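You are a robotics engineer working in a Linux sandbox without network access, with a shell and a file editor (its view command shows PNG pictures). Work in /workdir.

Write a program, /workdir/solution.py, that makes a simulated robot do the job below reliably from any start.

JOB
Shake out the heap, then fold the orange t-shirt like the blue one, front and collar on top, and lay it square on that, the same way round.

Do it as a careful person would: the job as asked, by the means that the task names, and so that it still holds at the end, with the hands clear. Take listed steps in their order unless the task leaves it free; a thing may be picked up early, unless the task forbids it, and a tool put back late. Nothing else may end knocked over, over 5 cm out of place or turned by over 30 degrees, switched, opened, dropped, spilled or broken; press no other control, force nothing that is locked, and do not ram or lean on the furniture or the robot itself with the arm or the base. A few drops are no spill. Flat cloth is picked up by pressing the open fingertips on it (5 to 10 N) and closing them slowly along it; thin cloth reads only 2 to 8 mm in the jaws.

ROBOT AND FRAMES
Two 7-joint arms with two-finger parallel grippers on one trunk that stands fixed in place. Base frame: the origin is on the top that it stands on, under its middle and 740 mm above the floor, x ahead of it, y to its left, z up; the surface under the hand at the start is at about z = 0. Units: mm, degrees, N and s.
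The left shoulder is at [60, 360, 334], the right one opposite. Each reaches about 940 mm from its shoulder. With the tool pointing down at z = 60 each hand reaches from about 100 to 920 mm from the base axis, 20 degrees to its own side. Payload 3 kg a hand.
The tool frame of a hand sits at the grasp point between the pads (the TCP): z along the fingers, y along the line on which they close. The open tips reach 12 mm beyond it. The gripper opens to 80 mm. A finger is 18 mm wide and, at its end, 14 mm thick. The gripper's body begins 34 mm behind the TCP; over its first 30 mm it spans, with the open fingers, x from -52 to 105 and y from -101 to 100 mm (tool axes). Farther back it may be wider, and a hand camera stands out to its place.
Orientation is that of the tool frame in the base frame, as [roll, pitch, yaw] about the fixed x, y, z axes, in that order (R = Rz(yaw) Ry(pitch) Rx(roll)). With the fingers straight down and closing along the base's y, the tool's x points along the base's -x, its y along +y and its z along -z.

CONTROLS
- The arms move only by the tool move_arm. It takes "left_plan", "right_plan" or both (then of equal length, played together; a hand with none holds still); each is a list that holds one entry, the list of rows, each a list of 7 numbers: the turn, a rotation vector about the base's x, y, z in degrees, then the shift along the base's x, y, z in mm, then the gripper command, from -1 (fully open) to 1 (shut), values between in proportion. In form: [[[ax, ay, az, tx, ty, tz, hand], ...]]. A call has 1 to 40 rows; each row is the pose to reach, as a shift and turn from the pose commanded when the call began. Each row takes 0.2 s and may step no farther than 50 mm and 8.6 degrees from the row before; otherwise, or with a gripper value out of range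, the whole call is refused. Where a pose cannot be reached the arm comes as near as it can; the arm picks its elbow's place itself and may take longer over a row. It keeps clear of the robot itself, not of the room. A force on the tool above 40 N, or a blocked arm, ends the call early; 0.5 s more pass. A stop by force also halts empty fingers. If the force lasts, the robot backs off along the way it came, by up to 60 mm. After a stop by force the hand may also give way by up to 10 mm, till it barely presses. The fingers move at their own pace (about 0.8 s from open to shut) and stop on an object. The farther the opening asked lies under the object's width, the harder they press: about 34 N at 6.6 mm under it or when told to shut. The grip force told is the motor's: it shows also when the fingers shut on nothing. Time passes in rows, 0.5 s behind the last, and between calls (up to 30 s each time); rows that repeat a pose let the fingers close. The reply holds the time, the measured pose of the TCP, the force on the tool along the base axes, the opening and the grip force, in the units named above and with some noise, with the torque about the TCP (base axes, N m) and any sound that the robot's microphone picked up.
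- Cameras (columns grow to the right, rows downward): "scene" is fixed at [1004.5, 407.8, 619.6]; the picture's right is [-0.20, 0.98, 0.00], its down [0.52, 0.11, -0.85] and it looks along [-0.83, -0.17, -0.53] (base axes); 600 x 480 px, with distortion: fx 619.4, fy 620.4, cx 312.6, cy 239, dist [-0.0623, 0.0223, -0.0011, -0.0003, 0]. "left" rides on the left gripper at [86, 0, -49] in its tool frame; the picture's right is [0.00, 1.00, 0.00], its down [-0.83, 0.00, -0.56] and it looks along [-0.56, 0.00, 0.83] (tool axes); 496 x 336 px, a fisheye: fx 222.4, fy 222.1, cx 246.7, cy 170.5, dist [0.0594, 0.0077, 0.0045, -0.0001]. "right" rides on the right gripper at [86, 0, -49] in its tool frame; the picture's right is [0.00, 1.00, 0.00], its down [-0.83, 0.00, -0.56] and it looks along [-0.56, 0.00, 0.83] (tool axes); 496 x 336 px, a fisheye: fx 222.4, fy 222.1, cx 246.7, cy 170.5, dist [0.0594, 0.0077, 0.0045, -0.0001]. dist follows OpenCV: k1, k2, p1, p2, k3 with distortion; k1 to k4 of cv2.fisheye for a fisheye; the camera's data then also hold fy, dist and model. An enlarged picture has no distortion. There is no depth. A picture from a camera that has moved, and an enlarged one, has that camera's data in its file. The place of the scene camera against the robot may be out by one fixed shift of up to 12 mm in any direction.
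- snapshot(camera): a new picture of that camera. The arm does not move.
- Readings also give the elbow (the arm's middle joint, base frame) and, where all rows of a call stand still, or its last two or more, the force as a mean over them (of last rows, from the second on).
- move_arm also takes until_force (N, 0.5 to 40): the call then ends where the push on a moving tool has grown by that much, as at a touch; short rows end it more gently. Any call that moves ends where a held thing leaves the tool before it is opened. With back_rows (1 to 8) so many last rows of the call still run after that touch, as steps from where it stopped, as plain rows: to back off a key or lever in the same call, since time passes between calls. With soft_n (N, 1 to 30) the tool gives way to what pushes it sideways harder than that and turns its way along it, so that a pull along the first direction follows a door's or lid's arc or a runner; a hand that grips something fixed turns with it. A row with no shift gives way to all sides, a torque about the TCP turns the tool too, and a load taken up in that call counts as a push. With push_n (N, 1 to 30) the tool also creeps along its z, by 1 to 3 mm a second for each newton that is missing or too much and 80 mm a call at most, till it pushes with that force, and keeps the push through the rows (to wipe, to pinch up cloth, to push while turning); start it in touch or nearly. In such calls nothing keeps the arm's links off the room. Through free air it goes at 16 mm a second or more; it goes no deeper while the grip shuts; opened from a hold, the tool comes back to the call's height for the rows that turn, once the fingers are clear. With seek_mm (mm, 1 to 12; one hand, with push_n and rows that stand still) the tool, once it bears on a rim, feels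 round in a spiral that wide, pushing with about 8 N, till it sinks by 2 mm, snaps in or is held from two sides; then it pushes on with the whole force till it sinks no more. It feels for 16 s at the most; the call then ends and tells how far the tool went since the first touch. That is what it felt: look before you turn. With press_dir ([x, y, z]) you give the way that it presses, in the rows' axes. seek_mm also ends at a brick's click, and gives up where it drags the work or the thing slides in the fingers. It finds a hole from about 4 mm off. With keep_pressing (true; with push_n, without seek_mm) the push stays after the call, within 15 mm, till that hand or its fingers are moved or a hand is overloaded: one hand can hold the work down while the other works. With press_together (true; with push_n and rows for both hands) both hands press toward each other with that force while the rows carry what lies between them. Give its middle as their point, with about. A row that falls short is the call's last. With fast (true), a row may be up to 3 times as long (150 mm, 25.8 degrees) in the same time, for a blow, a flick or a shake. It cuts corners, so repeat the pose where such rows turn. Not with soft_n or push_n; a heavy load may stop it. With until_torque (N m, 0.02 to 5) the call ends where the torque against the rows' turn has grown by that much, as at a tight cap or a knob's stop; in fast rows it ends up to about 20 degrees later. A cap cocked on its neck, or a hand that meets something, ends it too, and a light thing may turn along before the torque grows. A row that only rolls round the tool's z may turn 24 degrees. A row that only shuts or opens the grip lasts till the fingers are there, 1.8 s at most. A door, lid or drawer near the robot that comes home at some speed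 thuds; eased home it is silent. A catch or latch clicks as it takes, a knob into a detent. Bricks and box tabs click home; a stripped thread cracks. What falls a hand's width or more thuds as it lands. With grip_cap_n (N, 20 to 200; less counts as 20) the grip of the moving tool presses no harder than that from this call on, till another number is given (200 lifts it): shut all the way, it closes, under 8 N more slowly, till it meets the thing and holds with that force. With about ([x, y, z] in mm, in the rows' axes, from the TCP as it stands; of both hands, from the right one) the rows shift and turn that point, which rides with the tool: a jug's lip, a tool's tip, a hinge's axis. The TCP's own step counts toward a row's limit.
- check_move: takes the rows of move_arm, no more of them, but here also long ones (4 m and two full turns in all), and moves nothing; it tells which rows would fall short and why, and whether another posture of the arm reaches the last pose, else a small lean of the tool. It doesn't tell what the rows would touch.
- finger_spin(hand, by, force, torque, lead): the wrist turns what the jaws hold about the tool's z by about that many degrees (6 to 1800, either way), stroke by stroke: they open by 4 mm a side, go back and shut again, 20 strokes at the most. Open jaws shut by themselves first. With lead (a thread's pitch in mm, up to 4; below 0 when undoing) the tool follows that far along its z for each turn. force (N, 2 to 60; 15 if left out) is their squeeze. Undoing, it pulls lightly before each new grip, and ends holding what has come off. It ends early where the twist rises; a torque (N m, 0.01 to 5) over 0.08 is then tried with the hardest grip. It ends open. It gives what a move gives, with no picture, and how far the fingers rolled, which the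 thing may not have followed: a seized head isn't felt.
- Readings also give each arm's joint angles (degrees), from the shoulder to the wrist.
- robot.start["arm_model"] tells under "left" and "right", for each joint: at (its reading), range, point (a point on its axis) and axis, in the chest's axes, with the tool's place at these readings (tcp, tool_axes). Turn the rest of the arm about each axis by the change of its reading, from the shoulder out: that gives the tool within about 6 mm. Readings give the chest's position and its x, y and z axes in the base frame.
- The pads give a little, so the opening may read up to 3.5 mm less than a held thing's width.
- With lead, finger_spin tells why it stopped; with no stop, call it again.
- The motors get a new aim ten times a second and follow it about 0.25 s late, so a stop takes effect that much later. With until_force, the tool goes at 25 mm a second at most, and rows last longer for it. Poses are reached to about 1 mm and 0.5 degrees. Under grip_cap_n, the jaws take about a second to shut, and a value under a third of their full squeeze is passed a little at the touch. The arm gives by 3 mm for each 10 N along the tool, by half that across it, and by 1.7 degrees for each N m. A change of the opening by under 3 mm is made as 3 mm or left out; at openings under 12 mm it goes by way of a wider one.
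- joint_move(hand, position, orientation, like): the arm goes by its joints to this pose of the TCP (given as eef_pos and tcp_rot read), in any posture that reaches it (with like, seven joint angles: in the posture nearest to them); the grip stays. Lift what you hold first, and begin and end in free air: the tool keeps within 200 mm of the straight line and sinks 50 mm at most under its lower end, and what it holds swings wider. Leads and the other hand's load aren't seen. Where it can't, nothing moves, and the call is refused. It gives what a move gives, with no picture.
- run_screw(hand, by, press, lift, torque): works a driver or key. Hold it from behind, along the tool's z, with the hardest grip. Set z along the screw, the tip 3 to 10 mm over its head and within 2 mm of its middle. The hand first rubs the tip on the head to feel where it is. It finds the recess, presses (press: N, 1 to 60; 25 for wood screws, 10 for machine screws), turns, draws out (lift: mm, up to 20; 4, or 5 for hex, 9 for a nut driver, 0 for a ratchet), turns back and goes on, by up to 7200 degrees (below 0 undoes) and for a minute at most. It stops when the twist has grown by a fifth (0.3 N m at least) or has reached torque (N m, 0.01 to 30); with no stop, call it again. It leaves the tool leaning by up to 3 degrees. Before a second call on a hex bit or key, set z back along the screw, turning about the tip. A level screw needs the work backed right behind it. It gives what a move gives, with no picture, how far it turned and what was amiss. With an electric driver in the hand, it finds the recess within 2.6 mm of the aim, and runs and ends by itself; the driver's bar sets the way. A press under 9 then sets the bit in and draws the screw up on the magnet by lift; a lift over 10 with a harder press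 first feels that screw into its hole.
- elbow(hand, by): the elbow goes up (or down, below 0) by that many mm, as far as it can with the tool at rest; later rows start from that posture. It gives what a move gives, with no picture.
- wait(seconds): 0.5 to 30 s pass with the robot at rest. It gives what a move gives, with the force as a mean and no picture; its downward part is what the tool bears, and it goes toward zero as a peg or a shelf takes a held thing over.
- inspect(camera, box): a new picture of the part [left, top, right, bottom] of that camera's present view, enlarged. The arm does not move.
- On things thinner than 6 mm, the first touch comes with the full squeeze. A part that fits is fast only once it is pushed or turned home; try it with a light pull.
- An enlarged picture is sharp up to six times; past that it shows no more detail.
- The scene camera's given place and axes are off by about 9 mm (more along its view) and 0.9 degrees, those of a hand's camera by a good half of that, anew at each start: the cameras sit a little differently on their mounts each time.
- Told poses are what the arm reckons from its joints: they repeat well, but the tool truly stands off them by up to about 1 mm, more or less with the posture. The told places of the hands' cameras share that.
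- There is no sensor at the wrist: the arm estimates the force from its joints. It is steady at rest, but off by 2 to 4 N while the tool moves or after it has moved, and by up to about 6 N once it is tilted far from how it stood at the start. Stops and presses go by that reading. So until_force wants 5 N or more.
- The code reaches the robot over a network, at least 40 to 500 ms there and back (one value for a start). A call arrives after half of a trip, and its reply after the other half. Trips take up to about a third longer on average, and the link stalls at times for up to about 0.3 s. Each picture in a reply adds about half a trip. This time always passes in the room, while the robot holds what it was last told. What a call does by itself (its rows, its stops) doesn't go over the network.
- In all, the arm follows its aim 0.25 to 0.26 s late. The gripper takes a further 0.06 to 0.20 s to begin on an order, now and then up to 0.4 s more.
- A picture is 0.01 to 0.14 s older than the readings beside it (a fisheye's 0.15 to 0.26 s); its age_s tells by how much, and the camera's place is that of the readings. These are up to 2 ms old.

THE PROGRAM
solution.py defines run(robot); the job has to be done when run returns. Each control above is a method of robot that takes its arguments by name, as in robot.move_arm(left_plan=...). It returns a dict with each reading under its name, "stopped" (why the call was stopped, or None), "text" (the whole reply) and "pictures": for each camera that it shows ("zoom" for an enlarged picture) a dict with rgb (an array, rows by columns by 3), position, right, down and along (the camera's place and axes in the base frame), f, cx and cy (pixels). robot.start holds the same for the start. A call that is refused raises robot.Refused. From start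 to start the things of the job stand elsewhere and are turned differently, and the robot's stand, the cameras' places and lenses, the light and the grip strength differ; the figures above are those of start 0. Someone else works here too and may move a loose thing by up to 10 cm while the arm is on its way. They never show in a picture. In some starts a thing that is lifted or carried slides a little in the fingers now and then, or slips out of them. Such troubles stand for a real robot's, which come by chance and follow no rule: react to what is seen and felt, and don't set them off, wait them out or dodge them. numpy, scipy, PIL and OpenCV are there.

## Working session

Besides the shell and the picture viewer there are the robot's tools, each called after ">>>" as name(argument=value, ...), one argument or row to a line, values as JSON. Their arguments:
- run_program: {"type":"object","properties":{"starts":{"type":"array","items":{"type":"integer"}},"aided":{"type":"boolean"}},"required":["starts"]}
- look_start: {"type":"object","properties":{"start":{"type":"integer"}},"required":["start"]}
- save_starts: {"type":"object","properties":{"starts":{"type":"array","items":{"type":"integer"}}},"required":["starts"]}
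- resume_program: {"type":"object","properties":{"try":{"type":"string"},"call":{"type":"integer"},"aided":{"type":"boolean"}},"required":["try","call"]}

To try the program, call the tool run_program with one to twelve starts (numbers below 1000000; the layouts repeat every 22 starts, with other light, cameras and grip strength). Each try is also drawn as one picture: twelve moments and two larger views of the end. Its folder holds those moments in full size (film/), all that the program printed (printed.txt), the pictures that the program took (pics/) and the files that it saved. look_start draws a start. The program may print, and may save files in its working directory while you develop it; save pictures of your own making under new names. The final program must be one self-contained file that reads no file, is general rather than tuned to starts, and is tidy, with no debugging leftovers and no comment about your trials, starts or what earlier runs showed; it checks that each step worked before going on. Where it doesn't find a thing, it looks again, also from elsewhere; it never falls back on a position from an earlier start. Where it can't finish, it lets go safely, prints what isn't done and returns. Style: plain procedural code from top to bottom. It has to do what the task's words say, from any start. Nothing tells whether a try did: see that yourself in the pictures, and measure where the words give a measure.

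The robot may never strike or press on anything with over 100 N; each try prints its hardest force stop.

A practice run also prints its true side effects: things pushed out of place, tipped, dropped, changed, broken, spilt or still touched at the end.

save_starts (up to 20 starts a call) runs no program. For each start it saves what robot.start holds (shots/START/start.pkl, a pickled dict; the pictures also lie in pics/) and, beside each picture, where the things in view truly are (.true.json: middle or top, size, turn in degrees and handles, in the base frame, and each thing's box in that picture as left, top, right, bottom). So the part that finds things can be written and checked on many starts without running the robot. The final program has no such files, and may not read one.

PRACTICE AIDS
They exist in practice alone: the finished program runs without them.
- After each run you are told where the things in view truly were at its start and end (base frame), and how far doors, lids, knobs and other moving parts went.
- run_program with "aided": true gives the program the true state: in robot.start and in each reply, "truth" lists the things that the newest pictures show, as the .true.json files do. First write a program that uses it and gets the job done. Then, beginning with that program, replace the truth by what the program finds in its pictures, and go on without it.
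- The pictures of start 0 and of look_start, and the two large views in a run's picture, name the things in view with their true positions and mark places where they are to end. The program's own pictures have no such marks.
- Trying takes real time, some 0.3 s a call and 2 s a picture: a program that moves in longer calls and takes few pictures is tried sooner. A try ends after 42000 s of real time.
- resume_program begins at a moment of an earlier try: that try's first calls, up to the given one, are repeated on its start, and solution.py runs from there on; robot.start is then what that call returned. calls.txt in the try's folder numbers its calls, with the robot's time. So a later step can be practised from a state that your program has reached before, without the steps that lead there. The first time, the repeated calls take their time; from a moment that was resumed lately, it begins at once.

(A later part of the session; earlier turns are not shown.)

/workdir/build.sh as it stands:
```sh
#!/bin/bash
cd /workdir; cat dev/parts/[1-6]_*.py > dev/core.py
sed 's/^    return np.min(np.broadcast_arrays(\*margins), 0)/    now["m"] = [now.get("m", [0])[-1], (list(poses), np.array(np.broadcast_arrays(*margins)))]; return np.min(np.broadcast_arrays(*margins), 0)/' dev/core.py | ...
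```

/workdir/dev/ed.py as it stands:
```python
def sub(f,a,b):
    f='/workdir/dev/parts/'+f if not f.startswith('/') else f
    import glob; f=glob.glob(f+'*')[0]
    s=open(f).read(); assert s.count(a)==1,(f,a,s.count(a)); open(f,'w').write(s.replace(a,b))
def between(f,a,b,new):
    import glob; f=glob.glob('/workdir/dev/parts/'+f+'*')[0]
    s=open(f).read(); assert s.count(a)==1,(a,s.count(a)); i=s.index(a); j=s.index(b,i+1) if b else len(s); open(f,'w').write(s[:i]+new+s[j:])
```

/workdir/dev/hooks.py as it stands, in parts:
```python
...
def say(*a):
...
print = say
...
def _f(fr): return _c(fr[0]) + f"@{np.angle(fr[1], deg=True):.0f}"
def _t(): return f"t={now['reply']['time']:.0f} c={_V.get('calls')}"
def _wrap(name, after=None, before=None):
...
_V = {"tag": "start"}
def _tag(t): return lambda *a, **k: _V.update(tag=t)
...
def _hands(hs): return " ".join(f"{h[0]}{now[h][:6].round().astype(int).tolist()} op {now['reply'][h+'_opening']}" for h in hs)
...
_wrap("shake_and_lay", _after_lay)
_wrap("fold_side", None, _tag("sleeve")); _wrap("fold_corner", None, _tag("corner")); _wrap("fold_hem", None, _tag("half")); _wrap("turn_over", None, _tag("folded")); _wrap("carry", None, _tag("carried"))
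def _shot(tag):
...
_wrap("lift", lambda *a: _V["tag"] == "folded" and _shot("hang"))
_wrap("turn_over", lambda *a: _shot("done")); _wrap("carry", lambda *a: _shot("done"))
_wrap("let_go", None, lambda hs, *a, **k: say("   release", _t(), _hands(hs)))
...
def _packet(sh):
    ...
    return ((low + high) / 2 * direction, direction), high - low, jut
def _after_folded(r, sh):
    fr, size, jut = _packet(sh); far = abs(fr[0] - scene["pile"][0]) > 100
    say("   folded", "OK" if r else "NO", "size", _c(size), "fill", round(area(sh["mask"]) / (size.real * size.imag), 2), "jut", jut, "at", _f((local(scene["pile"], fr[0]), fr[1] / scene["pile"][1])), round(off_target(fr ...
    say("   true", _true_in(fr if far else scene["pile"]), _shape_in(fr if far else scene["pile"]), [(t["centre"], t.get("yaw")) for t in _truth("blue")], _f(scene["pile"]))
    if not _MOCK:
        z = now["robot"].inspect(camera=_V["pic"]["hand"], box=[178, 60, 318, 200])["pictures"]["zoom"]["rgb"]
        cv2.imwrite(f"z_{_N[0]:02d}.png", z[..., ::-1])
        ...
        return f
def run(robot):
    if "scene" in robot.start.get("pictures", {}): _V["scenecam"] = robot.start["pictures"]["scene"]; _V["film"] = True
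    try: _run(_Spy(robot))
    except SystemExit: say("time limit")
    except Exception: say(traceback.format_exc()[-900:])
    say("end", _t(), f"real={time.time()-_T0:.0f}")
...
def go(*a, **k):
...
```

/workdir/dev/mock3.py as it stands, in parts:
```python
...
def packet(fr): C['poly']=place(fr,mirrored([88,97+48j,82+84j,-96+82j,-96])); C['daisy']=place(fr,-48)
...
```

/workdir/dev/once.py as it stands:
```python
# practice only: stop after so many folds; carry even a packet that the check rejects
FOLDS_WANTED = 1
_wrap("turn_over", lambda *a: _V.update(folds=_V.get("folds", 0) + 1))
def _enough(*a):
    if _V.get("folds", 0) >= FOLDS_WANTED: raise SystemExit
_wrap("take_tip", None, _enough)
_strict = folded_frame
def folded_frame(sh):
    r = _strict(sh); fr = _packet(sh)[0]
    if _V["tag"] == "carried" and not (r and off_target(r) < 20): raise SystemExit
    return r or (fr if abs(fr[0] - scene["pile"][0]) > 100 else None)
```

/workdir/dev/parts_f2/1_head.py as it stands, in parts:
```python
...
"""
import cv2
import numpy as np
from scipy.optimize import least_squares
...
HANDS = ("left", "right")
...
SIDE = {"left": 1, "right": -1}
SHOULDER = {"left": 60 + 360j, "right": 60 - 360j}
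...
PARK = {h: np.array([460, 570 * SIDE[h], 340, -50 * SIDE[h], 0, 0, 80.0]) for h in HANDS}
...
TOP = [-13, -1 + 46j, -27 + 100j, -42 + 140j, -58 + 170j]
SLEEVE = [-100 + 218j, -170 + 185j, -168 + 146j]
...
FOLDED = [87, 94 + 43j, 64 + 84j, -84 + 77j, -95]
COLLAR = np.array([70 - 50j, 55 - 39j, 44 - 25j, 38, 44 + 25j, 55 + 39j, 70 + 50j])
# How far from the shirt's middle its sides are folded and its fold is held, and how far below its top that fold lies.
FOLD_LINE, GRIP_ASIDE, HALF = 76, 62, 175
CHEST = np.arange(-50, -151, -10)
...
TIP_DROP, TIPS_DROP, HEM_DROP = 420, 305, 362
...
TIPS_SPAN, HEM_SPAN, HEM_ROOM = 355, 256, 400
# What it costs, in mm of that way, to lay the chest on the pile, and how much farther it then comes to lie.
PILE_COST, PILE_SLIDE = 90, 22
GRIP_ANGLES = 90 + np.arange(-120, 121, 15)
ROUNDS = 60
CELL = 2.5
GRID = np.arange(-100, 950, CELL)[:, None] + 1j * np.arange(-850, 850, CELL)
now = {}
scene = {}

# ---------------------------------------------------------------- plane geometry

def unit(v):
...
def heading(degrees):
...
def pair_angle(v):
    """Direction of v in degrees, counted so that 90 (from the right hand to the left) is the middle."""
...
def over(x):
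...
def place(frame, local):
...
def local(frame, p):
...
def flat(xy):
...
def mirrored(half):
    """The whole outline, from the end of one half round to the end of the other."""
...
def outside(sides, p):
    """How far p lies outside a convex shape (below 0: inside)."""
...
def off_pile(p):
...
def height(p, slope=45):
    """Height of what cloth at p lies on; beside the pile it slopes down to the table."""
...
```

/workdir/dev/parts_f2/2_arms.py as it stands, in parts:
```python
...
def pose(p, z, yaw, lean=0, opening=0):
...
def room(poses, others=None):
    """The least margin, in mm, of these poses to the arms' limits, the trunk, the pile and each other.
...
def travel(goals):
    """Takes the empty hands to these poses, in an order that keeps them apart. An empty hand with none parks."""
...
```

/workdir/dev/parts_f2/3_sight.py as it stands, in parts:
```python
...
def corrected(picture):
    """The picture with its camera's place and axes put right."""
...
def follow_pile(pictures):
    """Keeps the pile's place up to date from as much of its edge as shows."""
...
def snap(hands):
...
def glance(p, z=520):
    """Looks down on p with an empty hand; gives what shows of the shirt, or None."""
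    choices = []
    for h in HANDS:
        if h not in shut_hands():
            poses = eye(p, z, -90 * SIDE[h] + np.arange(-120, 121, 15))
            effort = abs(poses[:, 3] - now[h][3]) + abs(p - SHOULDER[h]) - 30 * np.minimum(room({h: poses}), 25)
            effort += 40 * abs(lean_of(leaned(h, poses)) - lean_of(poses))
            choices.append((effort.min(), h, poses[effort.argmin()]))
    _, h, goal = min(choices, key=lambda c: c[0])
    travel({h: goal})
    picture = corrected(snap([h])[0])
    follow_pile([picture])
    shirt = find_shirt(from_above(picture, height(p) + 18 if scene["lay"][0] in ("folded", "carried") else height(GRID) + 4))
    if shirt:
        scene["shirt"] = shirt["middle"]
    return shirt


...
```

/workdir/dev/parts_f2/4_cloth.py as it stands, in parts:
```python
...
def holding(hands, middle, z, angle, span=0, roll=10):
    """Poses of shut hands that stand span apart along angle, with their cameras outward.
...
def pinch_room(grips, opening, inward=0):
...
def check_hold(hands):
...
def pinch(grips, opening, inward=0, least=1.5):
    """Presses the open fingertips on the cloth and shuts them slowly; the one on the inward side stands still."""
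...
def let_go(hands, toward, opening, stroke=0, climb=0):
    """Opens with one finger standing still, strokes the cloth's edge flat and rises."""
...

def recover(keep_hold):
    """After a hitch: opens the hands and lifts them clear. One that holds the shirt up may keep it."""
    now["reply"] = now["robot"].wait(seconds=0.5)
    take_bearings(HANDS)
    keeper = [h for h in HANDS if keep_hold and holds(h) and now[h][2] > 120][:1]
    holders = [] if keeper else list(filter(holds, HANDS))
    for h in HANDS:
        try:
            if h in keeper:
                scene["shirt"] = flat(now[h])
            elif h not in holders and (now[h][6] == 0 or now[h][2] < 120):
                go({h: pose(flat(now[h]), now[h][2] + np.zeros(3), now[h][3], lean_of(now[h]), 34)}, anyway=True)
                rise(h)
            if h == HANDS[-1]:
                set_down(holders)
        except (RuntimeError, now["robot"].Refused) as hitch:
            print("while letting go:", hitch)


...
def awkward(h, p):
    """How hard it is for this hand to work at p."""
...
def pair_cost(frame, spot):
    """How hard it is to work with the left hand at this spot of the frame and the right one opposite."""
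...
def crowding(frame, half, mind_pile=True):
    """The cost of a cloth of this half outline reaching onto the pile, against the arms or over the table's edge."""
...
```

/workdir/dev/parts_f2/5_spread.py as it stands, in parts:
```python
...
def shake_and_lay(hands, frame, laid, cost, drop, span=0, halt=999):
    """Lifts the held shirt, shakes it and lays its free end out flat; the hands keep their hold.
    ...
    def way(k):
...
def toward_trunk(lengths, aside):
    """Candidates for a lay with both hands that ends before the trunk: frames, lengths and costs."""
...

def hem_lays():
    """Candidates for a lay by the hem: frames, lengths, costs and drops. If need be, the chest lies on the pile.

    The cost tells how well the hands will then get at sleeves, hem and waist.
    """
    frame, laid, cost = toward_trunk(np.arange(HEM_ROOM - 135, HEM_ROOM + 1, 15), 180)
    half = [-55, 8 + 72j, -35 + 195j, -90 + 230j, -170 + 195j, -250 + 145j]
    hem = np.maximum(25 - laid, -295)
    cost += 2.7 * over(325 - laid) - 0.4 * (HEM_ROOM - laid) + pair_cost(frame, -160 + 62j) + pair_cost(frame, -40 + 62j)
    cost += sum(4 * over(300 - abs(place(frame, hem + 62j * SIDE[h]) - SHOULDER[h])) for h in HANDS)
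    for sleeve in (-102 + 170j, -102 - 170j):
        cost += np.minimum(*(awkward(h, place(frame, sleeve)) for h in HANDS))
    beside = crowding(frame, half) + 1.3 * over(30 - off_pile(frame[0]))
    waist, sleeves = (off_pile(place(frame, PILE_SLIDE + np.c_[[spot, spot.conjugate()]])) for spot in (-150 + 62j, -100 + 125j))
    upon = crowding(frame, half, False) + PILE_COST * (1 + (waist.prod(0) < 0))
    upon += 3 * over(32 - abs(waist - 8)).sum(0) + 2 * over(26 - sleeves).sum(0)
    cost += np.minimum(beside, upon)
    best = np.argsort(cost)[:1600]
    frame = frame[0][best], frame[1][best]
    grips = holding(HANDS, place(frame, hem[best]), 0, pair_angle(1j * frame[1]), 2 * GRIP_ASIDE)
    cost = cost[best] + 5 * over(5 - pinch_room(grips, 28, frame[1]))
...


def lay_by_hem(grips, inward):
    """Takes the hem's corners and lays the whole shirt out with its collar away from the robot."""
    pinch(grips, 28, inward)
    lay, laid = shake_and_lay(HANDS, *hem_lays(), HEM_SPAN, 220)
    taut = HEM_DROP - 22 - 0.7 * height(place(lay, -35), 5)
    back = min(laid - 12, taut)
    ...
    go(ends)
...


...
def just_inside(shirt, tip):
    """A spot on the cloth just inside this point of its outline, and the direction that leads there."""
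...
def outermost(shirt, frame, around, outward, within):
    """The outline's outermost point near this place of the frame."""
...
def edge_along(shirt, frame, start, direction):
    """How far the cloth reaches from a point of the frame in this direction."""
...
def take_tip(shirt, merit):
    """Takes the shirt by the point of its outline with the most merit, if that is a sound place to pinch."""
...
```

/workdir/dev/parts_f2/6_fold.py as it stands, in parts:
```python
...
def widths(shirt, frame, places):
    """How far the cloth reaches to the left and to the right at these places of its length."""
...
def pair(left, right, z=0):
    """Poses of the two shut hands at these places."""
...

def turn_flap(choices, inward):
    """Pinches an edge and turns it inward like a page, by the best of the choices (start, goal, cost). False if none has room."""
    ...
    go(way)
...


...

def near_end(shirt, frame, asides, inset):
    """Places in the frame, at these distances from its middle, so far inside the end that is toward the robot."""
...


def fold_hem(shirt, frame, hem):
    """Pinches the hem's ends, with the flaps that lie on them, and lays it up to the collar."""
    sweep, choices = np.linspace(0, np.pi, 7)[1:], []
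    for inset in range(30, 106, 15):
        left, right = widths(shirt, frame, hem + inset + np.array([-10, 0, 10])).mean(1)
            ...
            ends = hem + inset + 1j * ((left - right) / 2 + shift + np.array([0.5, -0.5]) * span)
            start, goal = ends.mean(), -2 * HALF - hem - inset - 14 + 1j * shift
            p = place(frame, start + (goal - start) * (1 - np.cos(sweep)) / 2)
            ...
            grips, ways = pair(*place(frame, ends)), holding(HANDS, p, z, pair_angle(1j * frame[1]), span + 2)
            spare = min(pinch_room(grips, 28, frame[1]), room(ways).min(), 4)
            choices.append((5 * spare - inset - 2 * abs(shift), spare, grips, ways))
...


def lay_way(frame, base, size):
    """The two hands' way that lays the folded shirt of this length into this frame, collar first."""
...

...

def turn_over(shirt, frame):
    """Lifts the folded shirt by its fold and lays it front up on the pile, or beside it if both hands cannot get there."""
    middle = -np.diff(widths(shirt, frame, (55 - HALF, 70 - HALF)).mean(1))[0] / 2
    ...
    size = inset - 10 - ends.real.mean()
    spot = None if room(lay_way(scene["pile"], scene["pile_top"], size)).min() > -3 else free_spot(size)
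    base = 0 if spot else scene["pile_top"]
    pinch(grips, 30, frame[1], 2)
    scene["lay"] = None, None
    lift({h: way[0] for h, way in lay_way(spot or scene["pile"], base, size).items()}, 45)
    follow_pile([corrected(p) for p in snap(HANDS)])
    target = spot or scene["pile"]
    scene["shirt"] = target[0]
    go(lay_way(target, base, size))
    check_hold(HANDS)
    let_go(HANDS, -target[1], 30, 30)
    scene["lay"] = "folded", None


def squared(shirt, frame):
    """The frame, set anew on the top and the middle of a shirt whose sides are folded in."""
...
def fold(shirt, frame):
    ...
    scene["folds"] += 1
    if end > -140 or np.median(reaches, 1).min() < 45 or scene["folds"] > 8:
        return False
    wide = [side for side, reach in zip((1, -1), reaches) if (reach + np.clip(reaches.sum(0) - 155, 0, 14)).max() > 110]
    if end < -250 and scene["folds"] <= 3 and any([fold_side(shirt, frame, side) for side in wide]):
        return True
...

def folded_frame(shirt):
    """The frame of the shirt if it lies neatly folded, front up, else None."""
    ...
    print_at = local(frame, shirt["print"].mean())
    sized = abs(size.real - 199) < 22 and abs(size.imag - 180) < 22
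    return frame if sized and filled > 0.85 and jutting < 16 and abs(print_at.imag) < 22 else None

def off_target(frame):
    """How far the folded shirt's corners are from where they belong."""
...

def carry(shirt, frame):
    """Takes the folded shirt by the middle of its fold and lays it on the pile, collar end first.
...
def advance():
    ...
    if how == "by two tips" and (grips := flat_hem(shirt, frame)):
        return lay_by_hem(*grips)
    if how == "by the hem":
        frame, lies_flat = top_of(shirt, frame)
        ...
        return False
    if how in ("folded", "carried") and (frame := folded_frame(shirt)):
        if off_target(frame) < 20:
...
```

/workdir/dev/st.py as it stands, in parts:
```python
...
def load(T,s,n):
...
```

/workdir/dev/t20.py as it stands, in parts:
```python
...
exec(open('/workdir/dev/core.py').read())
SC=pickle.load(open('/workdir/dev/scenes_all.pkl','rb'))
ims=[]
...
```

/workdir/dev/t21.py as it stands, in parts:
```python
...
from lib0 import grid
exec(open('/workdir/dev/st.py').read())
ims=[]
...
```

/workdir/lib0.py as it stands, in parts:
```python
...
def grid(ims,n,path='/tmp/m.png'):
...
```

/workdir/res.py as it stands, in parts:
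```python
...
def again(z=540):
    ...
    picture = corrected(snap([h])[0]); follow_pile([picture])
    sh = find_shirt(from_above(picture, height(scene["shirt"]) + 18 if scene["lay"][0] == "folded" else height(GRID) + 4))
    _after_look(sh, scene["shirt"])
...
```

View /tmp/m.png

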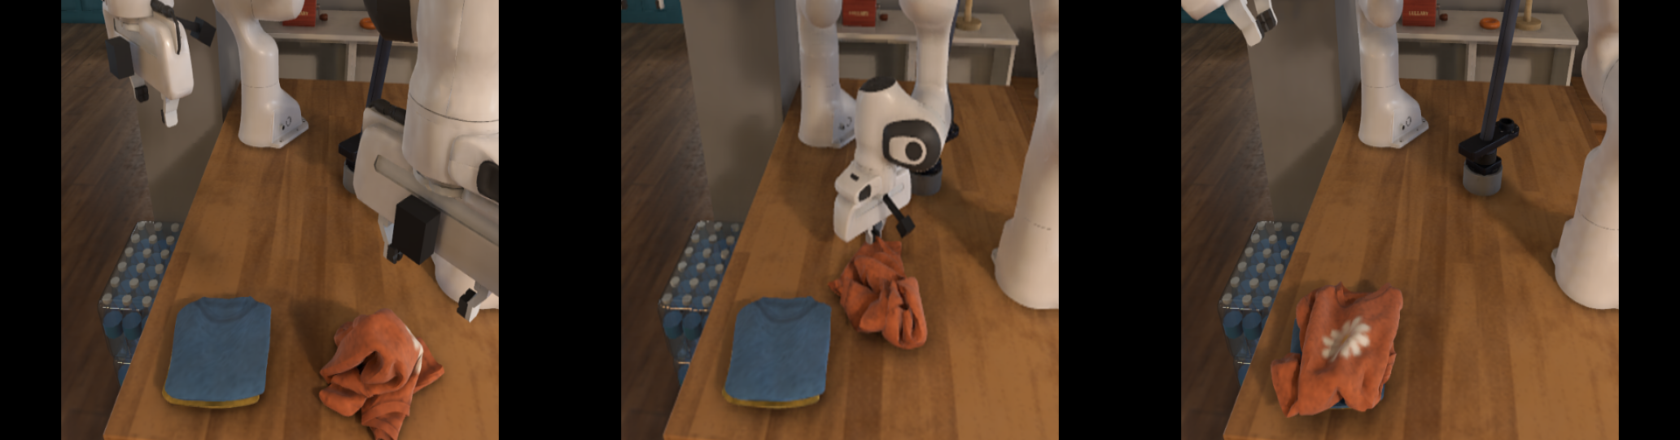

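```bash
cd /workdir && cat > /tmp/e.py <<'EOF'
import sys; sys.path.insert(0,'dev')
from ed import *
between('1_','# What it costs, in mm of that way','GRIP_ANGLES','''# What it costs, in mm of that way, to lay the neck on the pile and to move the pile, and how near its place is near enough.
PILE_COST, SLIDE_COST, PILE_SLACK = 50, 50, 22
''')
between('5_','def hem_lays','def lay_by_hem','''def lay_way(frame, size=205):
    """The two hands' way that lays the folded shirt of this length on a pile in this frame, collar first."""
    origin, direction = np.asarray(frame[0])[..., None], np.asarray(frame[1])[..., None]
    along = size / 2 + 5 - (size - 15) * np.array([0, 0, 0.32, 0.64, 0.9, 1])
    z = scene["pile_top"] + size * np.array([1, 0.71, 0.65, 0.48, 0.24, 0]) + [55, 0, 0, 0, 0, 27]
    return holding(HANDS, origin + direction * along, z, pair_angle(direction / 1j), 2 * GRIP_ASIDE + 2, 15)


def hem_lays():
    """Candidates for a lay by the hem (frames, lengths, costs and drops), and where the best one needs the pile.

    The shirt lies either clear of the pile or with its neck on the pile's middle.
    The cost tells how well the hands will then get at sleeves, hem, waist and pile.
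    """
    frame, laid, cost = toward_trunk(np.arange(HEM_ROOM - 45, HEM_ROOM + 1, 15), 180)
    half, pile = [-55, 8 + 72j, -35 + 195j, -85 + 220j, -170 + 195j, -250 + 145j], scene["pile"]
    cost += pair_cost(frame, -160 + 62j) + pair_cost(frame, -40 + 62j) - 0.4 * (HEM_ROOM - laid)
    cost += sum(4 * over(315 - abs(place(frame, -328 + 62j * SIDE[h]) - SHOULDER[h])) for h in HANDS)
    for sleeve in (-102 + 170j, -102 - 170j):
        cost += np.minimum(*(awkward(h, place(frame, sleeve)) for h in HANDS))
    beside = crowding(frame, half) + 1.3 * over(35 - off_pile(frame[0])) + 20 * over(3 - room(lay_way(pile)).min())
    turned = -heading(np.clip(np.angle(-pile[1], deg=True), -62, 62))
    slide = abs(frame[0] - pile[0])
    upon = crowding(frame, half, False) + PILE_COST + slide / 2 + 3 * over(400 * abs(turned - pile[1]) - slide - 20)
    upon += (slide > PILE_SLACK) * (SLIDE_COST + 10 * over(outside(scene["table"], frame[0]) + 100))
    best = np.argsort(cost + np.minimum(beside, upon))[:400]
    frame, on_pile = (frame[0][best], frame[1][best]), (upon < beside)[best]
    grips = holding(HANDS, place(frame, -332 + 12 * on_pile), 0, pair_angle(1j * frame[1]), 2 * GRIP_ASIDE)
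    cost = (cost + np.minimum(beside, upon))[best] + 5 * over(8 - pinch_room(grips, 28, frame[1]))
    cost += on_pile * 10 * over(10 - room(lay_way((frame[0], turned))).min(-1))
    needed = (frame[0][cost.argmin()], turned) if on_pile[cost.argmin()] else pile
    return (frame, laid[best], cost, HEM_DROP + scene["pile_top"] * on_pile), needed


''')
sub('5_','def lay_by_hem(grips, inward):','def lay_by_hem(grips, inward, lays):')
sub('5_','*hem_lays(), HEM_SPAN','*lays, HEM_SPAN')
sub('4_','def recover(keep_hold):','''def push_pile(goal):
    """Slides the pile toward this frame by one push of open fingers, low against a side. False if it is there already."""
    pile, miss = scene["pile"], local(scene["pile"], goal[0])
    if abs(miss) <= PILE_SLACK:
        return False
    ahead = 1j ** round(np.angle(miss, deg=True) / 90)
    far = (miss / ahead).real
    share = np.r_[0, 0, 0, np.linspace(0, 1, 4), 1, 1]
    middle = place(pile, share * ahead * (far + 1j * np.clip((miss / ahead).imag, -far / 4, far / 4)))
    turn = share * np.clip(np.angle(goal[1] / pile[1], deg=True), -far / 6, far / 6)
    behind = 103 + 9 * abs(ahead.real) + np.array([35, 25, 25, 0, 0, 0, 0, 25, 45])
    z = np.array([160, 40, 21, 21, 21, 21, 21, 21, 160])
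    ways = {}
    for h in HANDS:
        easy = np.angle(pile[0] - SHOULDER[h], deg=True) - 45 * SIDE[h]
        yaw = easy + np.angle(-ahead * pile[1] / heading(easy), deg=True) + turn
        ways[h] = pose(middle + behind * heading(yaw), z, yaw, 22 * heading(yaw), 80)
    spare = {h: room({h: way + pose(0, 45, 0)}).min() - awkward(h, flat(way)).max() / 20 for h, way in ways.items()}
    h = max(HANDS, key=lambda h: min(spare[h], 25) - abs(pile[0] - SHOULDER[h]) / 100)
    if spare[h] < -8:
        raise RuntimeError("no room to push the pile")
    travel({h: ways[h][0]})
    scene.setdefault("home", pile)
    go({h: ways[h][1]}, anyway=True)
    go({h: ways[h][2:-1]}, 12, anyway=True)
    scene["pile"] = middle[-1], pile[1] * heading(turn[-1])
    go({h: ways[h][-1]}, anyway=True)
    return True


def recover(keep_hold):''')
between('6_','def turn_flap','def near_end','''def page_turn(start, goal, last, rise):
    """Places and heights along a half circle that ends so high above what lies at the goal."""
    sweep = np.linspace(0, np.pi, 7)[1:]
    z = np.interp(sweep, [0, np.pi], [height(start, 5) + 18, height(goal) + last]) + min(0.39 * abs(goal - start), rise) * np.sin(sweep)
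    return start + (goal - start) * (1 - np.cos(sweep)) / 2, z


def turn_flap(choices, inward):
    """Pinches an edge and turns it inward like a page. False if there is no room for that.

    A choice is a cost and one move (start, goal) for each hand that takes part.
    """
    best = (-np.inf, None, None)
    for cost, moves in sorted(choices, key=lambda c: c[0]):
        if best[0] > 5 - cost:
            break
        for hands, *angles in itertools.product((HANDS, HANDS[::-1]), *[pair_angle(inward * np.array([1j, -1j]))] * len(moves)):
            grips, ways, effort = {}, {}, 0
            for h, angle, (start, goal) in zip(hands, angles, moves):
                grips.update(holding([h], start, 0, angle))
                ways.update(holding([h], *page_turn(start, goal, 30, 60), angle))
                effort += abs(angle - 90) / 50 + awkward(h, start) / 20 + abs(start - SHOULDER[h]) / 100
            spare = min(pinch_room(grips, 28, inward), room(ways).min(), 20)
            if spare > -5:
                best = max(best, (spare - 5 * over(-spare) - cost - effort / len(moves), grips, ways), key=lambda c: c[0])
    _, grips, ways = best
    if grips is None:
        return False
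    pinch(grips, 28, inward)
    go(ways)
    check_hold(grips)
    let_go(grips, inward, 30, 8, 15)
    return True


def fold_side(shirt, frame, side):
    """Folds a side across the back by its sleeve and its corner of the hem, or draws a folded sleeve farther in.

    A sleeve that looks short has a pleat in it, and one beside the pile has to climb it: both go the farther.
    """
    inward, choices = -1j * side * frame[1], []
    reaches = np.min([widths(shirt, frame, CHEST + off)[int(side < 0)] for off in (-8, 8)], 0)
    for along, reach in zip(CHEST, reaches):
        for short in (0, 18, 36) if reach > 180 else (0, -10) if reaches.max() > 135 else (18, 30, 0):
            aside = reach - 32 - short
            if reaches.max() > 135:
                far = 2 * (aside + 2 - FOLD_LINE) + 0.35 * over(217 - reach) + 0.25 * height(place(frame, along))
                cost = 0.5 * abs(short) + over(abs(along + 90) - 15)
            else:
                far, cost = 2 * (reach + 4 - FOLD_LINE), 0.2 * abs(short - 18)
            start = place(frame, along + 1j * side * aside)
            cost += reaches.max() - reach + 2 * over(outside(scene["table"], start) + 40)
            if reach > 0.85 * reaches.max():
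                choices.append((cost, [(start, start + far * (inward + 0.04 * frame[1]))]))
    hem = near_end(shirt, frame, [110 * side], 34)[0].real
    aside = min(edge_along(shirt, frame, hem, 1j * side), 150) - 32
    if hem < -270 and aside > 95:
        corner = tuple(place(frame, hem + 1j * side * np.array([aside, 2 * HEM_LINE - aside])))
        choices = [(cost + 60, moves) for cost, moves in choices] + [(cost, moves + [corner]) for cost, moves in choices]
    return turn_flap(choices, inward)


def fold_corner(shirt, frame, side, hem):
    """Lays a corner of the hem toward the hem's middle."""
    corner = outermost(shirt, frame, hem + 40 + 130j * side, unit(-0.6 + 1j * side), 90)
    start = corner + 34 * just_inside(shirt, corner)[1]
    goal = place(frame, hem + 22 + 1j * (10 * side + local(frame, corner).imag / 4))
    return turn_flap([(up, [(start + up * frame[1], goal + up * frame[1])]) for up in (0, 15, 30)], -1j * side * frame[1])


''')
sub('1_','import cv2\n','import itertools\n\nimport cv2\n')
between('1_',"# How far from the shirt's middle",'CHEST =','''# How far from the shirt's middle its chest and hem are folded and its fold is held, and how far below its top that fold lies.
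FOLD_LINE, HEM_LINE, GRIP_ASIDE, HALF = 78, 70, 62, 175
''')
sub('6_',"    sweep, choices = np.linspace(0, np.pi, 7)[1:], []\n    for inset","    choices = []\n    for inset")
between('6_',"            start, goal = ends.mean(), -2 * HALF","            spare = min(pinch_room(grips, 28, frame[1])",'''            start, goal = place(frame, np.array([ends.mean(), -2 * HALF - hem - inset - 14 + 1j * shift]))
            grips = pair(*place(frame, ends))
            ways = holding(HANDS, *page_turn(start, goal, 38, 150), pair_angle(1j * frame[1]), span + 2)
''')
between('6_','def lay_way','def turn_over','')
sub('6_','front up on the pile, or beside it if both hands cannot get there.','front up on the pile.')
between('6_','    spot = None if room(lay_way','def squared','''    pinch(grips, 30, frame[1], 2)
    scene["lay"] = None, None
    lift({h: way[0] for h, way in lay_way(scene["pile"], size).items()}, 45)
    follow_pile([corrected(p) for p in snap(HANDS)])
    scene["shirt"] = scene["pile"][0]
    go(lay_way(scene["pile"], size))
    check_hold(HANDS)
    let_go(HANDS, -scene["pile"][1], 30, 30)
    scene["lay"] = "folded", None


''')
sub('6_','scene["folds"] > 8','scene["folds"] > 9')
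sub('6_','scene["folds"] <= 3 and any([fold_side(shirt, frame, side) for side in wide])','scene["folds"] <= 4 and any(fold_side(shirt, frame, side) for side in wide)')
between('6_','def carry','# ------------------','')
sub('3_','if scene["lay"][0] in ("folded", "carried") else','if scene["lay"][0] == "folded" else')
sub('6_','        return lay_by_hem(*grips)\n','''        lays, needed = hem_lays()
        if not push_pile(needed):
            lay_by_hem(*grips, lays)
        return False
''')
between('6_','    if how in ("folded", "carried") and','def run(','''    if how == "folded" and (packet := folded_frame(shirt, 3 * bool(frame))):
        if frame:
            scene["pile"] = place(packet, frame[0]), packet[1] * frame[1]
        if off_target(packet) < 20:
            scene["lay"] = how, (local(packet, scene["pile"][0]), scene["pile"][1] / packet[1])
            at_home = not push_pile(scene.get("home", scene["pile"]))
            scene["shirt"] = scene["pile"][0]
            return at_home
    needed = hem_lays()[1]
    way_clear = off_pile(shirt["edge"][0] - np.linspace(0, needed[0] - scene["pile"][0], 8)[:, None]).min() > 15
    if scene["hitches"] or not way_clear or not push_pile(needed):
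        take_tip(shirt, abs(shirt["edge"][0] - shirt["middle"]))
    return False


''')
sub('6_','def folded_frame(shirt):','def folded_frame(shirt, slack):')
sub('6_','abs(size.real - 199) < 22 and abs(size.imag - 180) < 22','max(abs(size.real - 199), abs(size.imag - 180)) < 22 + slack')
sub('6_','filled > 0.85 and jutting < 16 and abs(print_at.imag) < 22','filled > 0.84 - slack / 100 and jutting < 15 + slack and abs(print_at.imag) < 22 + slack')
H='/workdir/dev/hooks.py'
sub(H,'; _wrap("carry", None, _tag("carried"))','')
sub(H,'; _wrap("carry", lambda *a: _shot("done"))','''
def _after_push(r, goal):
    if r: _V["tag"] = "pushed"; _V["pile"] = 0; say("   pushed", _t(), "goal", _f(goal), "thought", _f(scene["pile"]), _hands(HANDS))
_wrap("push_pile", _after_push)''')
sub(H,'def _after_folded(r, sh):','def _after_folded(r, sh, slack):')
open('/workdir/dev/once.py','w').write('''# practice only: stop after so many folds; slide home even a packet that the check rejects
FOLDS_WANTED = 1
_wrap("turn_over", lambda *a: _V.update(folds=_V.get("folds", 0) + 1))
def _enough(*a):
    if _V.get("folds", 0) >= FOLDS_WANTED: raise SystemExit
_wrap("take_tip", None, _enough)
_strict = folded_frame
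def folded_frame(sh, slack):
    return _strict(sh, slack) or _packet(sh)[0]
''')
EOF
python3 /tmp/e.py && ./build.sh dev/once.py && cat > dev/t7.py <<'EOF'
# hem-lay choice per layout, with pile slides
exec(open('/workdir/dev/st.py').read())
import time
SC=pickle.load(open('/workdir/dev/scenes_all.pkl','rb'))
now.update({h:PARK[h].copy() for h in HANDS})
lift=go=check_hold=let_go=lambda *a,**k: None
PU=[]; travel=lambda g: PU.extend(g.items())
PI=[]; pinch=lambda g,o,i=0,*a: PI.append(''.join(f"{h[0]}{g[h][3]:.0f}" for h in g)+f":{pinch_room(g,o,i):.0f}")
K=[]; ch=cheapest
cheapest=lambda c,m: K.append(ch(c,m)) or K[-1]
IM=[]
for L in sorted(SC):
    scene.clear(); scene.update(SC[L]); P0=scene['pile']; PU.clear(); PI.clear()
    for n in range(5):
        t=time.time(); (frame,laid,cost,drop),need=hem_lays(); t=time.time()-t
        try:
            if not push_pile(need): break
        except RuntimeError as e: print(L,e); scene['pile']=need
    out=''.join(h[0] for h,_ in PU); P1=scene['pile']
    fr,l=shake_and_lay(HANDS,frame,laid,cost,drop,HEM_SPAN,220); k=K[-1]; on=drop[k]>HEM_DROP
    top=(place(fr,10),fr[1]); e=-372+12*on
    hem=[pinch_room(holding(HANDS,place(top,i+e),0,pair_angle(1j*fr[1]),124),28,fr[1]).round() for i in (30,45,60)]
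    waist=[f"{pinch_room(holding(HANDS,place(top,s),0,pair_angle(1j*fr[1]),124),30,fr[1]):.0f}" for s in (-150,-135,-120)]
    poly=place(top,mirrored(TOP+SLEEVE+[e+143j,e])); q=(poly-GRID[0,0])/CELL
    sh={'mask':cv2.fillPoly(np.zeros(GRID.shape,'u1'),[np.c_[q.imag,q.real].round().astype('i4')],1)>0}
    t2=time.time(); [fold_side(sh,top,s) for s in (1,-1)]; t2=time.time()-t2
    flip=room(lay_way(P1)).min().round(); PU.clear()
    try:
        for n in range(5): push_pile(P0)
    except RuntimeError as e_: print(L,'back',e_)
    print(L,np.round(P0[0]),round(np.angle(P0[1],deg=True)),out,'->',np.round(P1[0]),round(np.angle(P1[1],deg=True)),''.join(h[0] for h,_ in PU),'neck',np.round(fr[0]),round(np.angle(fr[1],deg=True)),laid[k],'cost',round(cost[k]),'ON'*int(on),'hem',*hem,'waist',*waist,'flip',flip,*PI,f'{t:.1f}s {t2:.1f}s')
    im=np.full((300,330,3),255,'u1'); px=lambda p: np.stack([165-np.imag(p)/3.6-20,290-np.real(p)/3.6-40],-1).round().astype('i4')
    g=(250-np.arange(300)[:,None])*3.6+1j*(145-np.arange(330))*3.6; im[outside(scene['table'],g)<0]=(225,200,160)
    cv2.fillPoly(im,[px(place(P1,mirrored(FOLDED)))],(80,120,220)); cv2.polylines(im,[px(place(P0,mirrored(FOLDED)))],True,(0,0,220),1)
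    for c,r in ((0j,55),(60+360j,95),(60-360j,95)): cv2.circle(im,tuple(map(int,px(c))),int(r/3.6),(90,90,90),-1)
    cv2.polylines(im,[px(poly)],True,(220,70,0),1); cv2.polylines(im,[px(place(top,mirrored([0,76j,-175+76j,-175])))],True,(0,0,0),1)
    IM.append(cv2.putText(im,f'L{L} {l} c{cost[k]:.0f}',(3,14),0,.5,(0,0,0),1))
sys.path.insert(0,'/workdir'); from lib0 import grid; grid(IM,6)
EOF
python3 dev/t7.py
```

```text
1368 dev/core.py
0 (534-1j) -134  -> (534-1j) -134  neck (555+0j) 0 385 cost 101 ON hem 8.0 8.0 8.0 waist 39 -89 -281 flip 24.0 l-180r0:2 r180l0:2 0.5s 0.6s
1 no room to push the pile
1 (186-559j) 148  -> (483-268j) 148 r neck (492-277j) -45 370 cost 327 ON hem 2.0 4.0 4.0 waist 4 -55 -303 flip 23.0 r135l-45:10 r-45l-45:21 0.4s 0.1s
2 no room to push the pile
2 (313-495j) 133  -> (546-185j) 133 r neck (507+177j) 30 355 cost 73  hem 8.0 8.0 11.0 waist 24 20 15 flip 26.0 l-150:32 l-150r30:17 0.4s 0.8s
3 (393+16j) -119 l -> (456-1j) -119 r neck (465+15j) 0 355 cost 467 ON hem -28.0 -19.0 -5.0 waist 17 -114 -292 flip 9.0 l-180:27 r180:27 0.4s 1.5s
4 (626+109j) -140  -> (626+109j) -140  neck (631+104j) 15 400 cost 67 ON hem 24.0 27.0 27.0 waist 25 -24 -237 flip 22.0 l-165r15:3 l-165r15:4 0.4s 0.4s
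5 (513-10j) -142  -> (513-10j) -142  neck (525+0j) 0 355 cost 116 ON hem 8.0 8.0 8.0 waist 35 -17 -234 flip 37.0 l-180r0:3 r180l0:3 0.4s 1.3s
6 (512-5j) -124  -> (512-5j) -124  neck (525+0j) 0 355 cost 116 ON hem 8.0 8.0 8.0 waist 35 -109 -277 flip 11.0 l-180r0:3 r180l0:3 0.4s 1.4s
7 (431+0j) -137 ll -> (513+46j) -137 l neck (522+48j) 7 370 cost 117 ON hem 8.0 8.0 8.0 waist 31 33 -85 flip 36.0 l-172:27 r8l-172:11 0.4s 1.2s
8 (543+169j) -129 l -> (512+184j) -129 r neck (507+177j) 30 355 cost 127 ON hem 8.0 10.0 16.0 waist 24 20 -41 flip 35.0 l-150:32 l-150r30:6 0.4s 0.8s
9 (420+41j) -153 r -> (505+115j) -153 l neck (498+136j) 23 355 cost 174 ON hem 3.0 3.0 3.0 waist 27 27 -236 flip 36.0 l-158:27 l-158r22:3 0.4s 0.9s
10 (581+296j) -96 l -> (576+155j) -118 ll neck (546-200j) -30 400 cost 41  hem 17.0 23.0 25.0 waist 11 7 5 flip 15.0 r150l-30:11 r150l-30:11 0.4s 0.2s
11 (602+98j) -129  -> (602+98j) -129  neck (600+108j) 23 400 cost 70 ON hem 10.0 16.0 20.0 waist 30 30 -54 flip 24.0 l-158r22:6 l-158r22:1 0.4s 0.3s
12 (415+56j) -127 l -> (496+132j) -127 l neck (498+136j) 23 355 cost 173 ON hem 3.0 3.0 3.0 waist 27 27 -16 flip 33.0 l-158:27 l-158r22:3 0.4s 0.8s
14 (488-22j) -135  -> (488-22j) -135  neck (507-31j) -7 355 cost 139 ON hem 7.0 8.0 8.0 waist 31 -25 -191 flip 25.0 l-8:27 r172:27 0.4s 1.5s
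15 (463+74j) -138 l -> (517+153j) -138 l neck (507+177j) 30 355 cost 186 ON hem 8.0 10.0 16.0 waist 24 20 -238 flip 40.0 l-150:32 l-150r30:6 0.4s 0.8s
17 no room to push the pile
17 (365-537j) 136  -> (546-185j) 136 r neck (507+177j) 30 355 cost 73  hem 8.0 8.0 11.0 waist 24 20 15 flip 27.0 l-150:32 l-150r30:17 0.4s 0.8s
19 (525-6j) -131  -> (525-6j) -131  neck (540+0j) 0 370 cost 108 ON hem 8.0 8.0 8.0 waist 37 -113 -281 flip 19.0 l-180r0:2 r180l0:2 0.4s 0.6s
```

View /tmp/m.png

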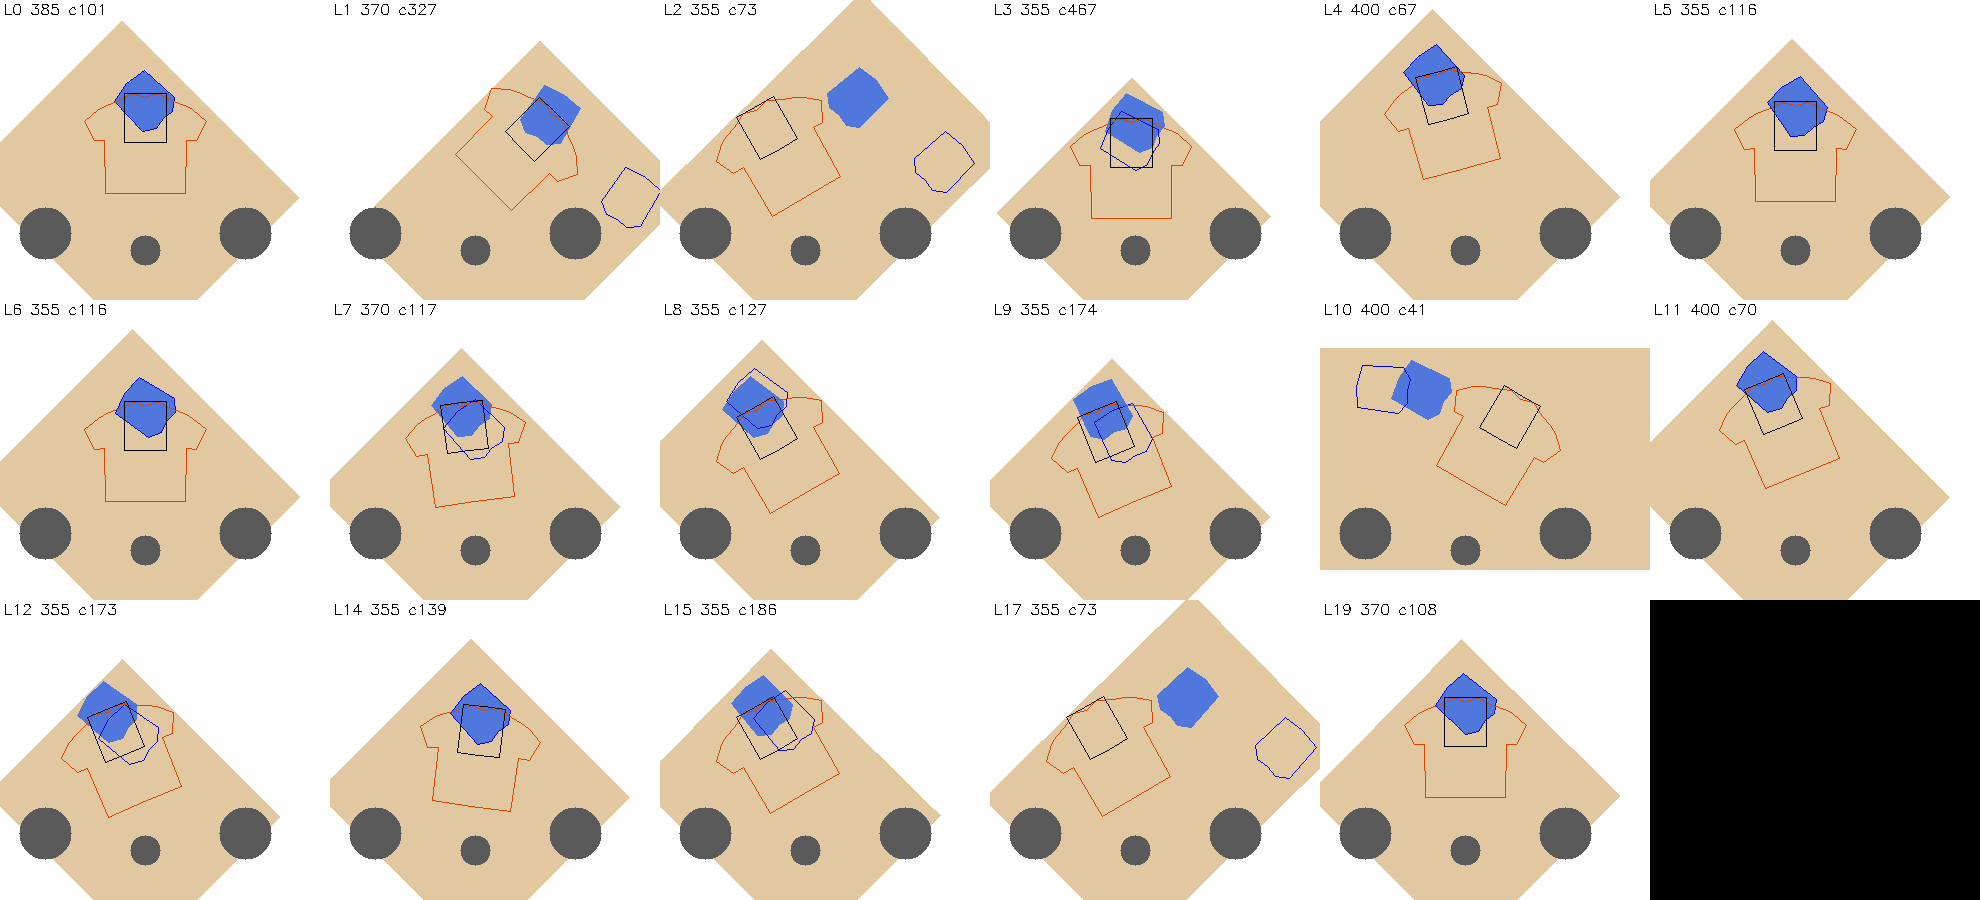

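```bash
cd /workdir && cat > /tmp/g.py <<'EOF'
exec(open('/workdir/dev/st.py').read())
SC=pickle.load(open('/workdir/dev/scenes_all.pkl','rb'))
now.update({h:PARK[h].copy() for h in HANDS})
def names(hs): return ["arms"]+[h+x for h in hs for x in ("near","far","twist","wristpole","trunk","pile")]
def W():
    hs,m=now['m']; m=m.reshape(len(m),-1); return ' '.join(f"{n}{v.min():.0f}@{v.argmin()}" for n,v in zip(names(hs),m) if v.min()<15)
for L,neck,a in ((5,510+0j,0),(3,478+8j,0),(9,505+136j,23),(9,500+50j,7.5)):
    scene.update(SC[L]); fr=(neck,heading(a)); scene['pile']=(neck,scene['pile'][1])
    for side in (1,-1):
        inward=-1j*side*fr[1]; moves=[place(fr,np.array([-90+185j*side,-80-40j*side])),place(fr,np.array([-326+112j*side,-326+28j*side]))]; R=[]
        for hands,*angles in itertools.product((HANDS,HANDS[::-1]),*[pair_angle(inward*np.array([1j,-1j]))]*2):
            grips,ways={},{}
            for h,angle,(s,g) in zip(hands,angles,moves): grips.update(holding([h],s,0,angle)); ways.update(holding([h],*page_turn(s,g,30,60),angle))
            p=pinch_room(grips,28,inward); w1=W(); q=room(ways).min(); R.append((min(p,q),hands[0],[round(g[3]) for g in grips.values()],w1,'|',W()))
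        for r in sorted(R,key=lambda r:-r[0])[:3]: print(L,a,side,round(r[0]),*r[1:])
travel=go=lambda *a,**k:None
r0=room
def room(p,o=None):
    m=r0(p,o)
    if len(p)==1: print('   ',list(p),list(p.values())[0][[0,-1],:4].round().tolist(),W())
    return m
for L in (1,2,17):
    scene.clear(); scene.update(SC[L]); need=hem_lays()[1]; print(L,need)
    try: push_pile(need)
    except RuntimeError: pass
EOF
python3 /tmp/g.py
```

```text
5 0 1 -40 left [-180, 0] arms-24@0 | arms-40@2
5 0 1 -40 left [-180, 180] arms-24@0 | arms-40@2
5 0 1 -40 left [0, 0] arms-24@0 | arms-40@2
5 0 -1 -40 right [180, 0] arms-24@0 | arms-40@2
5 0 -1 -40 right [180, -180] arms-24@0 | arms-40@2
5 0 -1 -40 right [0, 0] arms-24@0 | arms-40@2
3 0 1 -65 left [-180, 0] arms-44@0 | arms-65@1 righttrunk12@4
3 0 1 -65 left [-180, 180] arms-45@0 rightwristpole7@2 | arms-65@1
3 0 1 -65 left [0, 0] arms-44@0 | arms-65@1 righttrunk12@4
3 0 -1 -64 left [0, 180] arms-64@0 rightnear5@2 | arms-40@5
3 0 -1 -64 left [-180, 180] arms-64@0 rightnear5@2 | arms-40@5
3 0 -1 -72 right [180, 0] arms-47@0 | arms-72@1 lefttrunk4@5
9 23 1 -40 left [-157, 23] arms-28@2 | arms-40@2
9 23 1 -40 left [-157, 203] arms-18@2 rightwristpole11@2 | arms-40@2
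9 23 1 -40 left [23, 23] arms-28@2 | arms-40@2
9 23 -1 12 left [23, 203] arms12@0 | arms13@0
9 23 -1 12 left [23, 23] arms12@0 | arms13@0
9 23 -1 12 left [-157, 203] arms12@0 | arms13@0
9 7.5 1 -57 left [-172, 188] arms-35@0 | arms-57@1
9 7.5 1 -57 left [8, 188] arms-35@0 | arms-57@1
9 7.5 1 -57 left [-172, 8] arms-33@0 | arms-57@1
9 7.5 -1 -35 right [188, 8] arms-18@0 | arms-35@2
9 7.5 -1 -35 right [188, -172] arms-18@0 | arms-35@2
9 7.5 -1 -35 right [8, 8] arms-18@0 | arms-35@2
1 (np.complex128(482.842712474619-267.84271247461896j), np.complex128(-0.8464957046867033+0.5323955502696858j))
    ['left'] [[113.0, -676.0, 205.0, -122.0], [404.0, -393.0, 205.0, -122.0]] arms-106@1 leftfar-285@2 lefttrunk-16@0 leftpile-127@4
    ['right'] [[113.0, -676.0, 205.0, -122.0], [404.0, -393.0, 205.0, -122.0]] righttwist-4@6
2 (np.complex128(546.4101615137755-184.99999999999997j), np.complex128(-0.6849498412242564+0.7285902243420961j))
    ['left'] [[212.0, -590.0, 205.0, -137.0], [439.0, -286.0, 205.0, -137.0]] arms-101@2 leftfar-133@2 lefttrunk7@0 leftpile-106@4
    ['right'] [[212.0, -590.0, 205.0, -137.0], [439.0, -286.0, 205.0, -137.0]] righttwist-105@6
17 (np.complex128(546.4101615137755-184.99999999999997j), np.complex128(-0.7215237766248256+0.6923896589096697j))
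    ['left'] [[269.0, -636.0, 205.0, -134.0], [457.0, -304.0, 205.0, -134.0]] arms-33@2 leftfar-242@2 leftpile-148@4
    ['right'] [[269.0, -636.0, 205.0, -134.0], [457.0, -304.0, 205.0, -134.0]] righttwist-86@6
```

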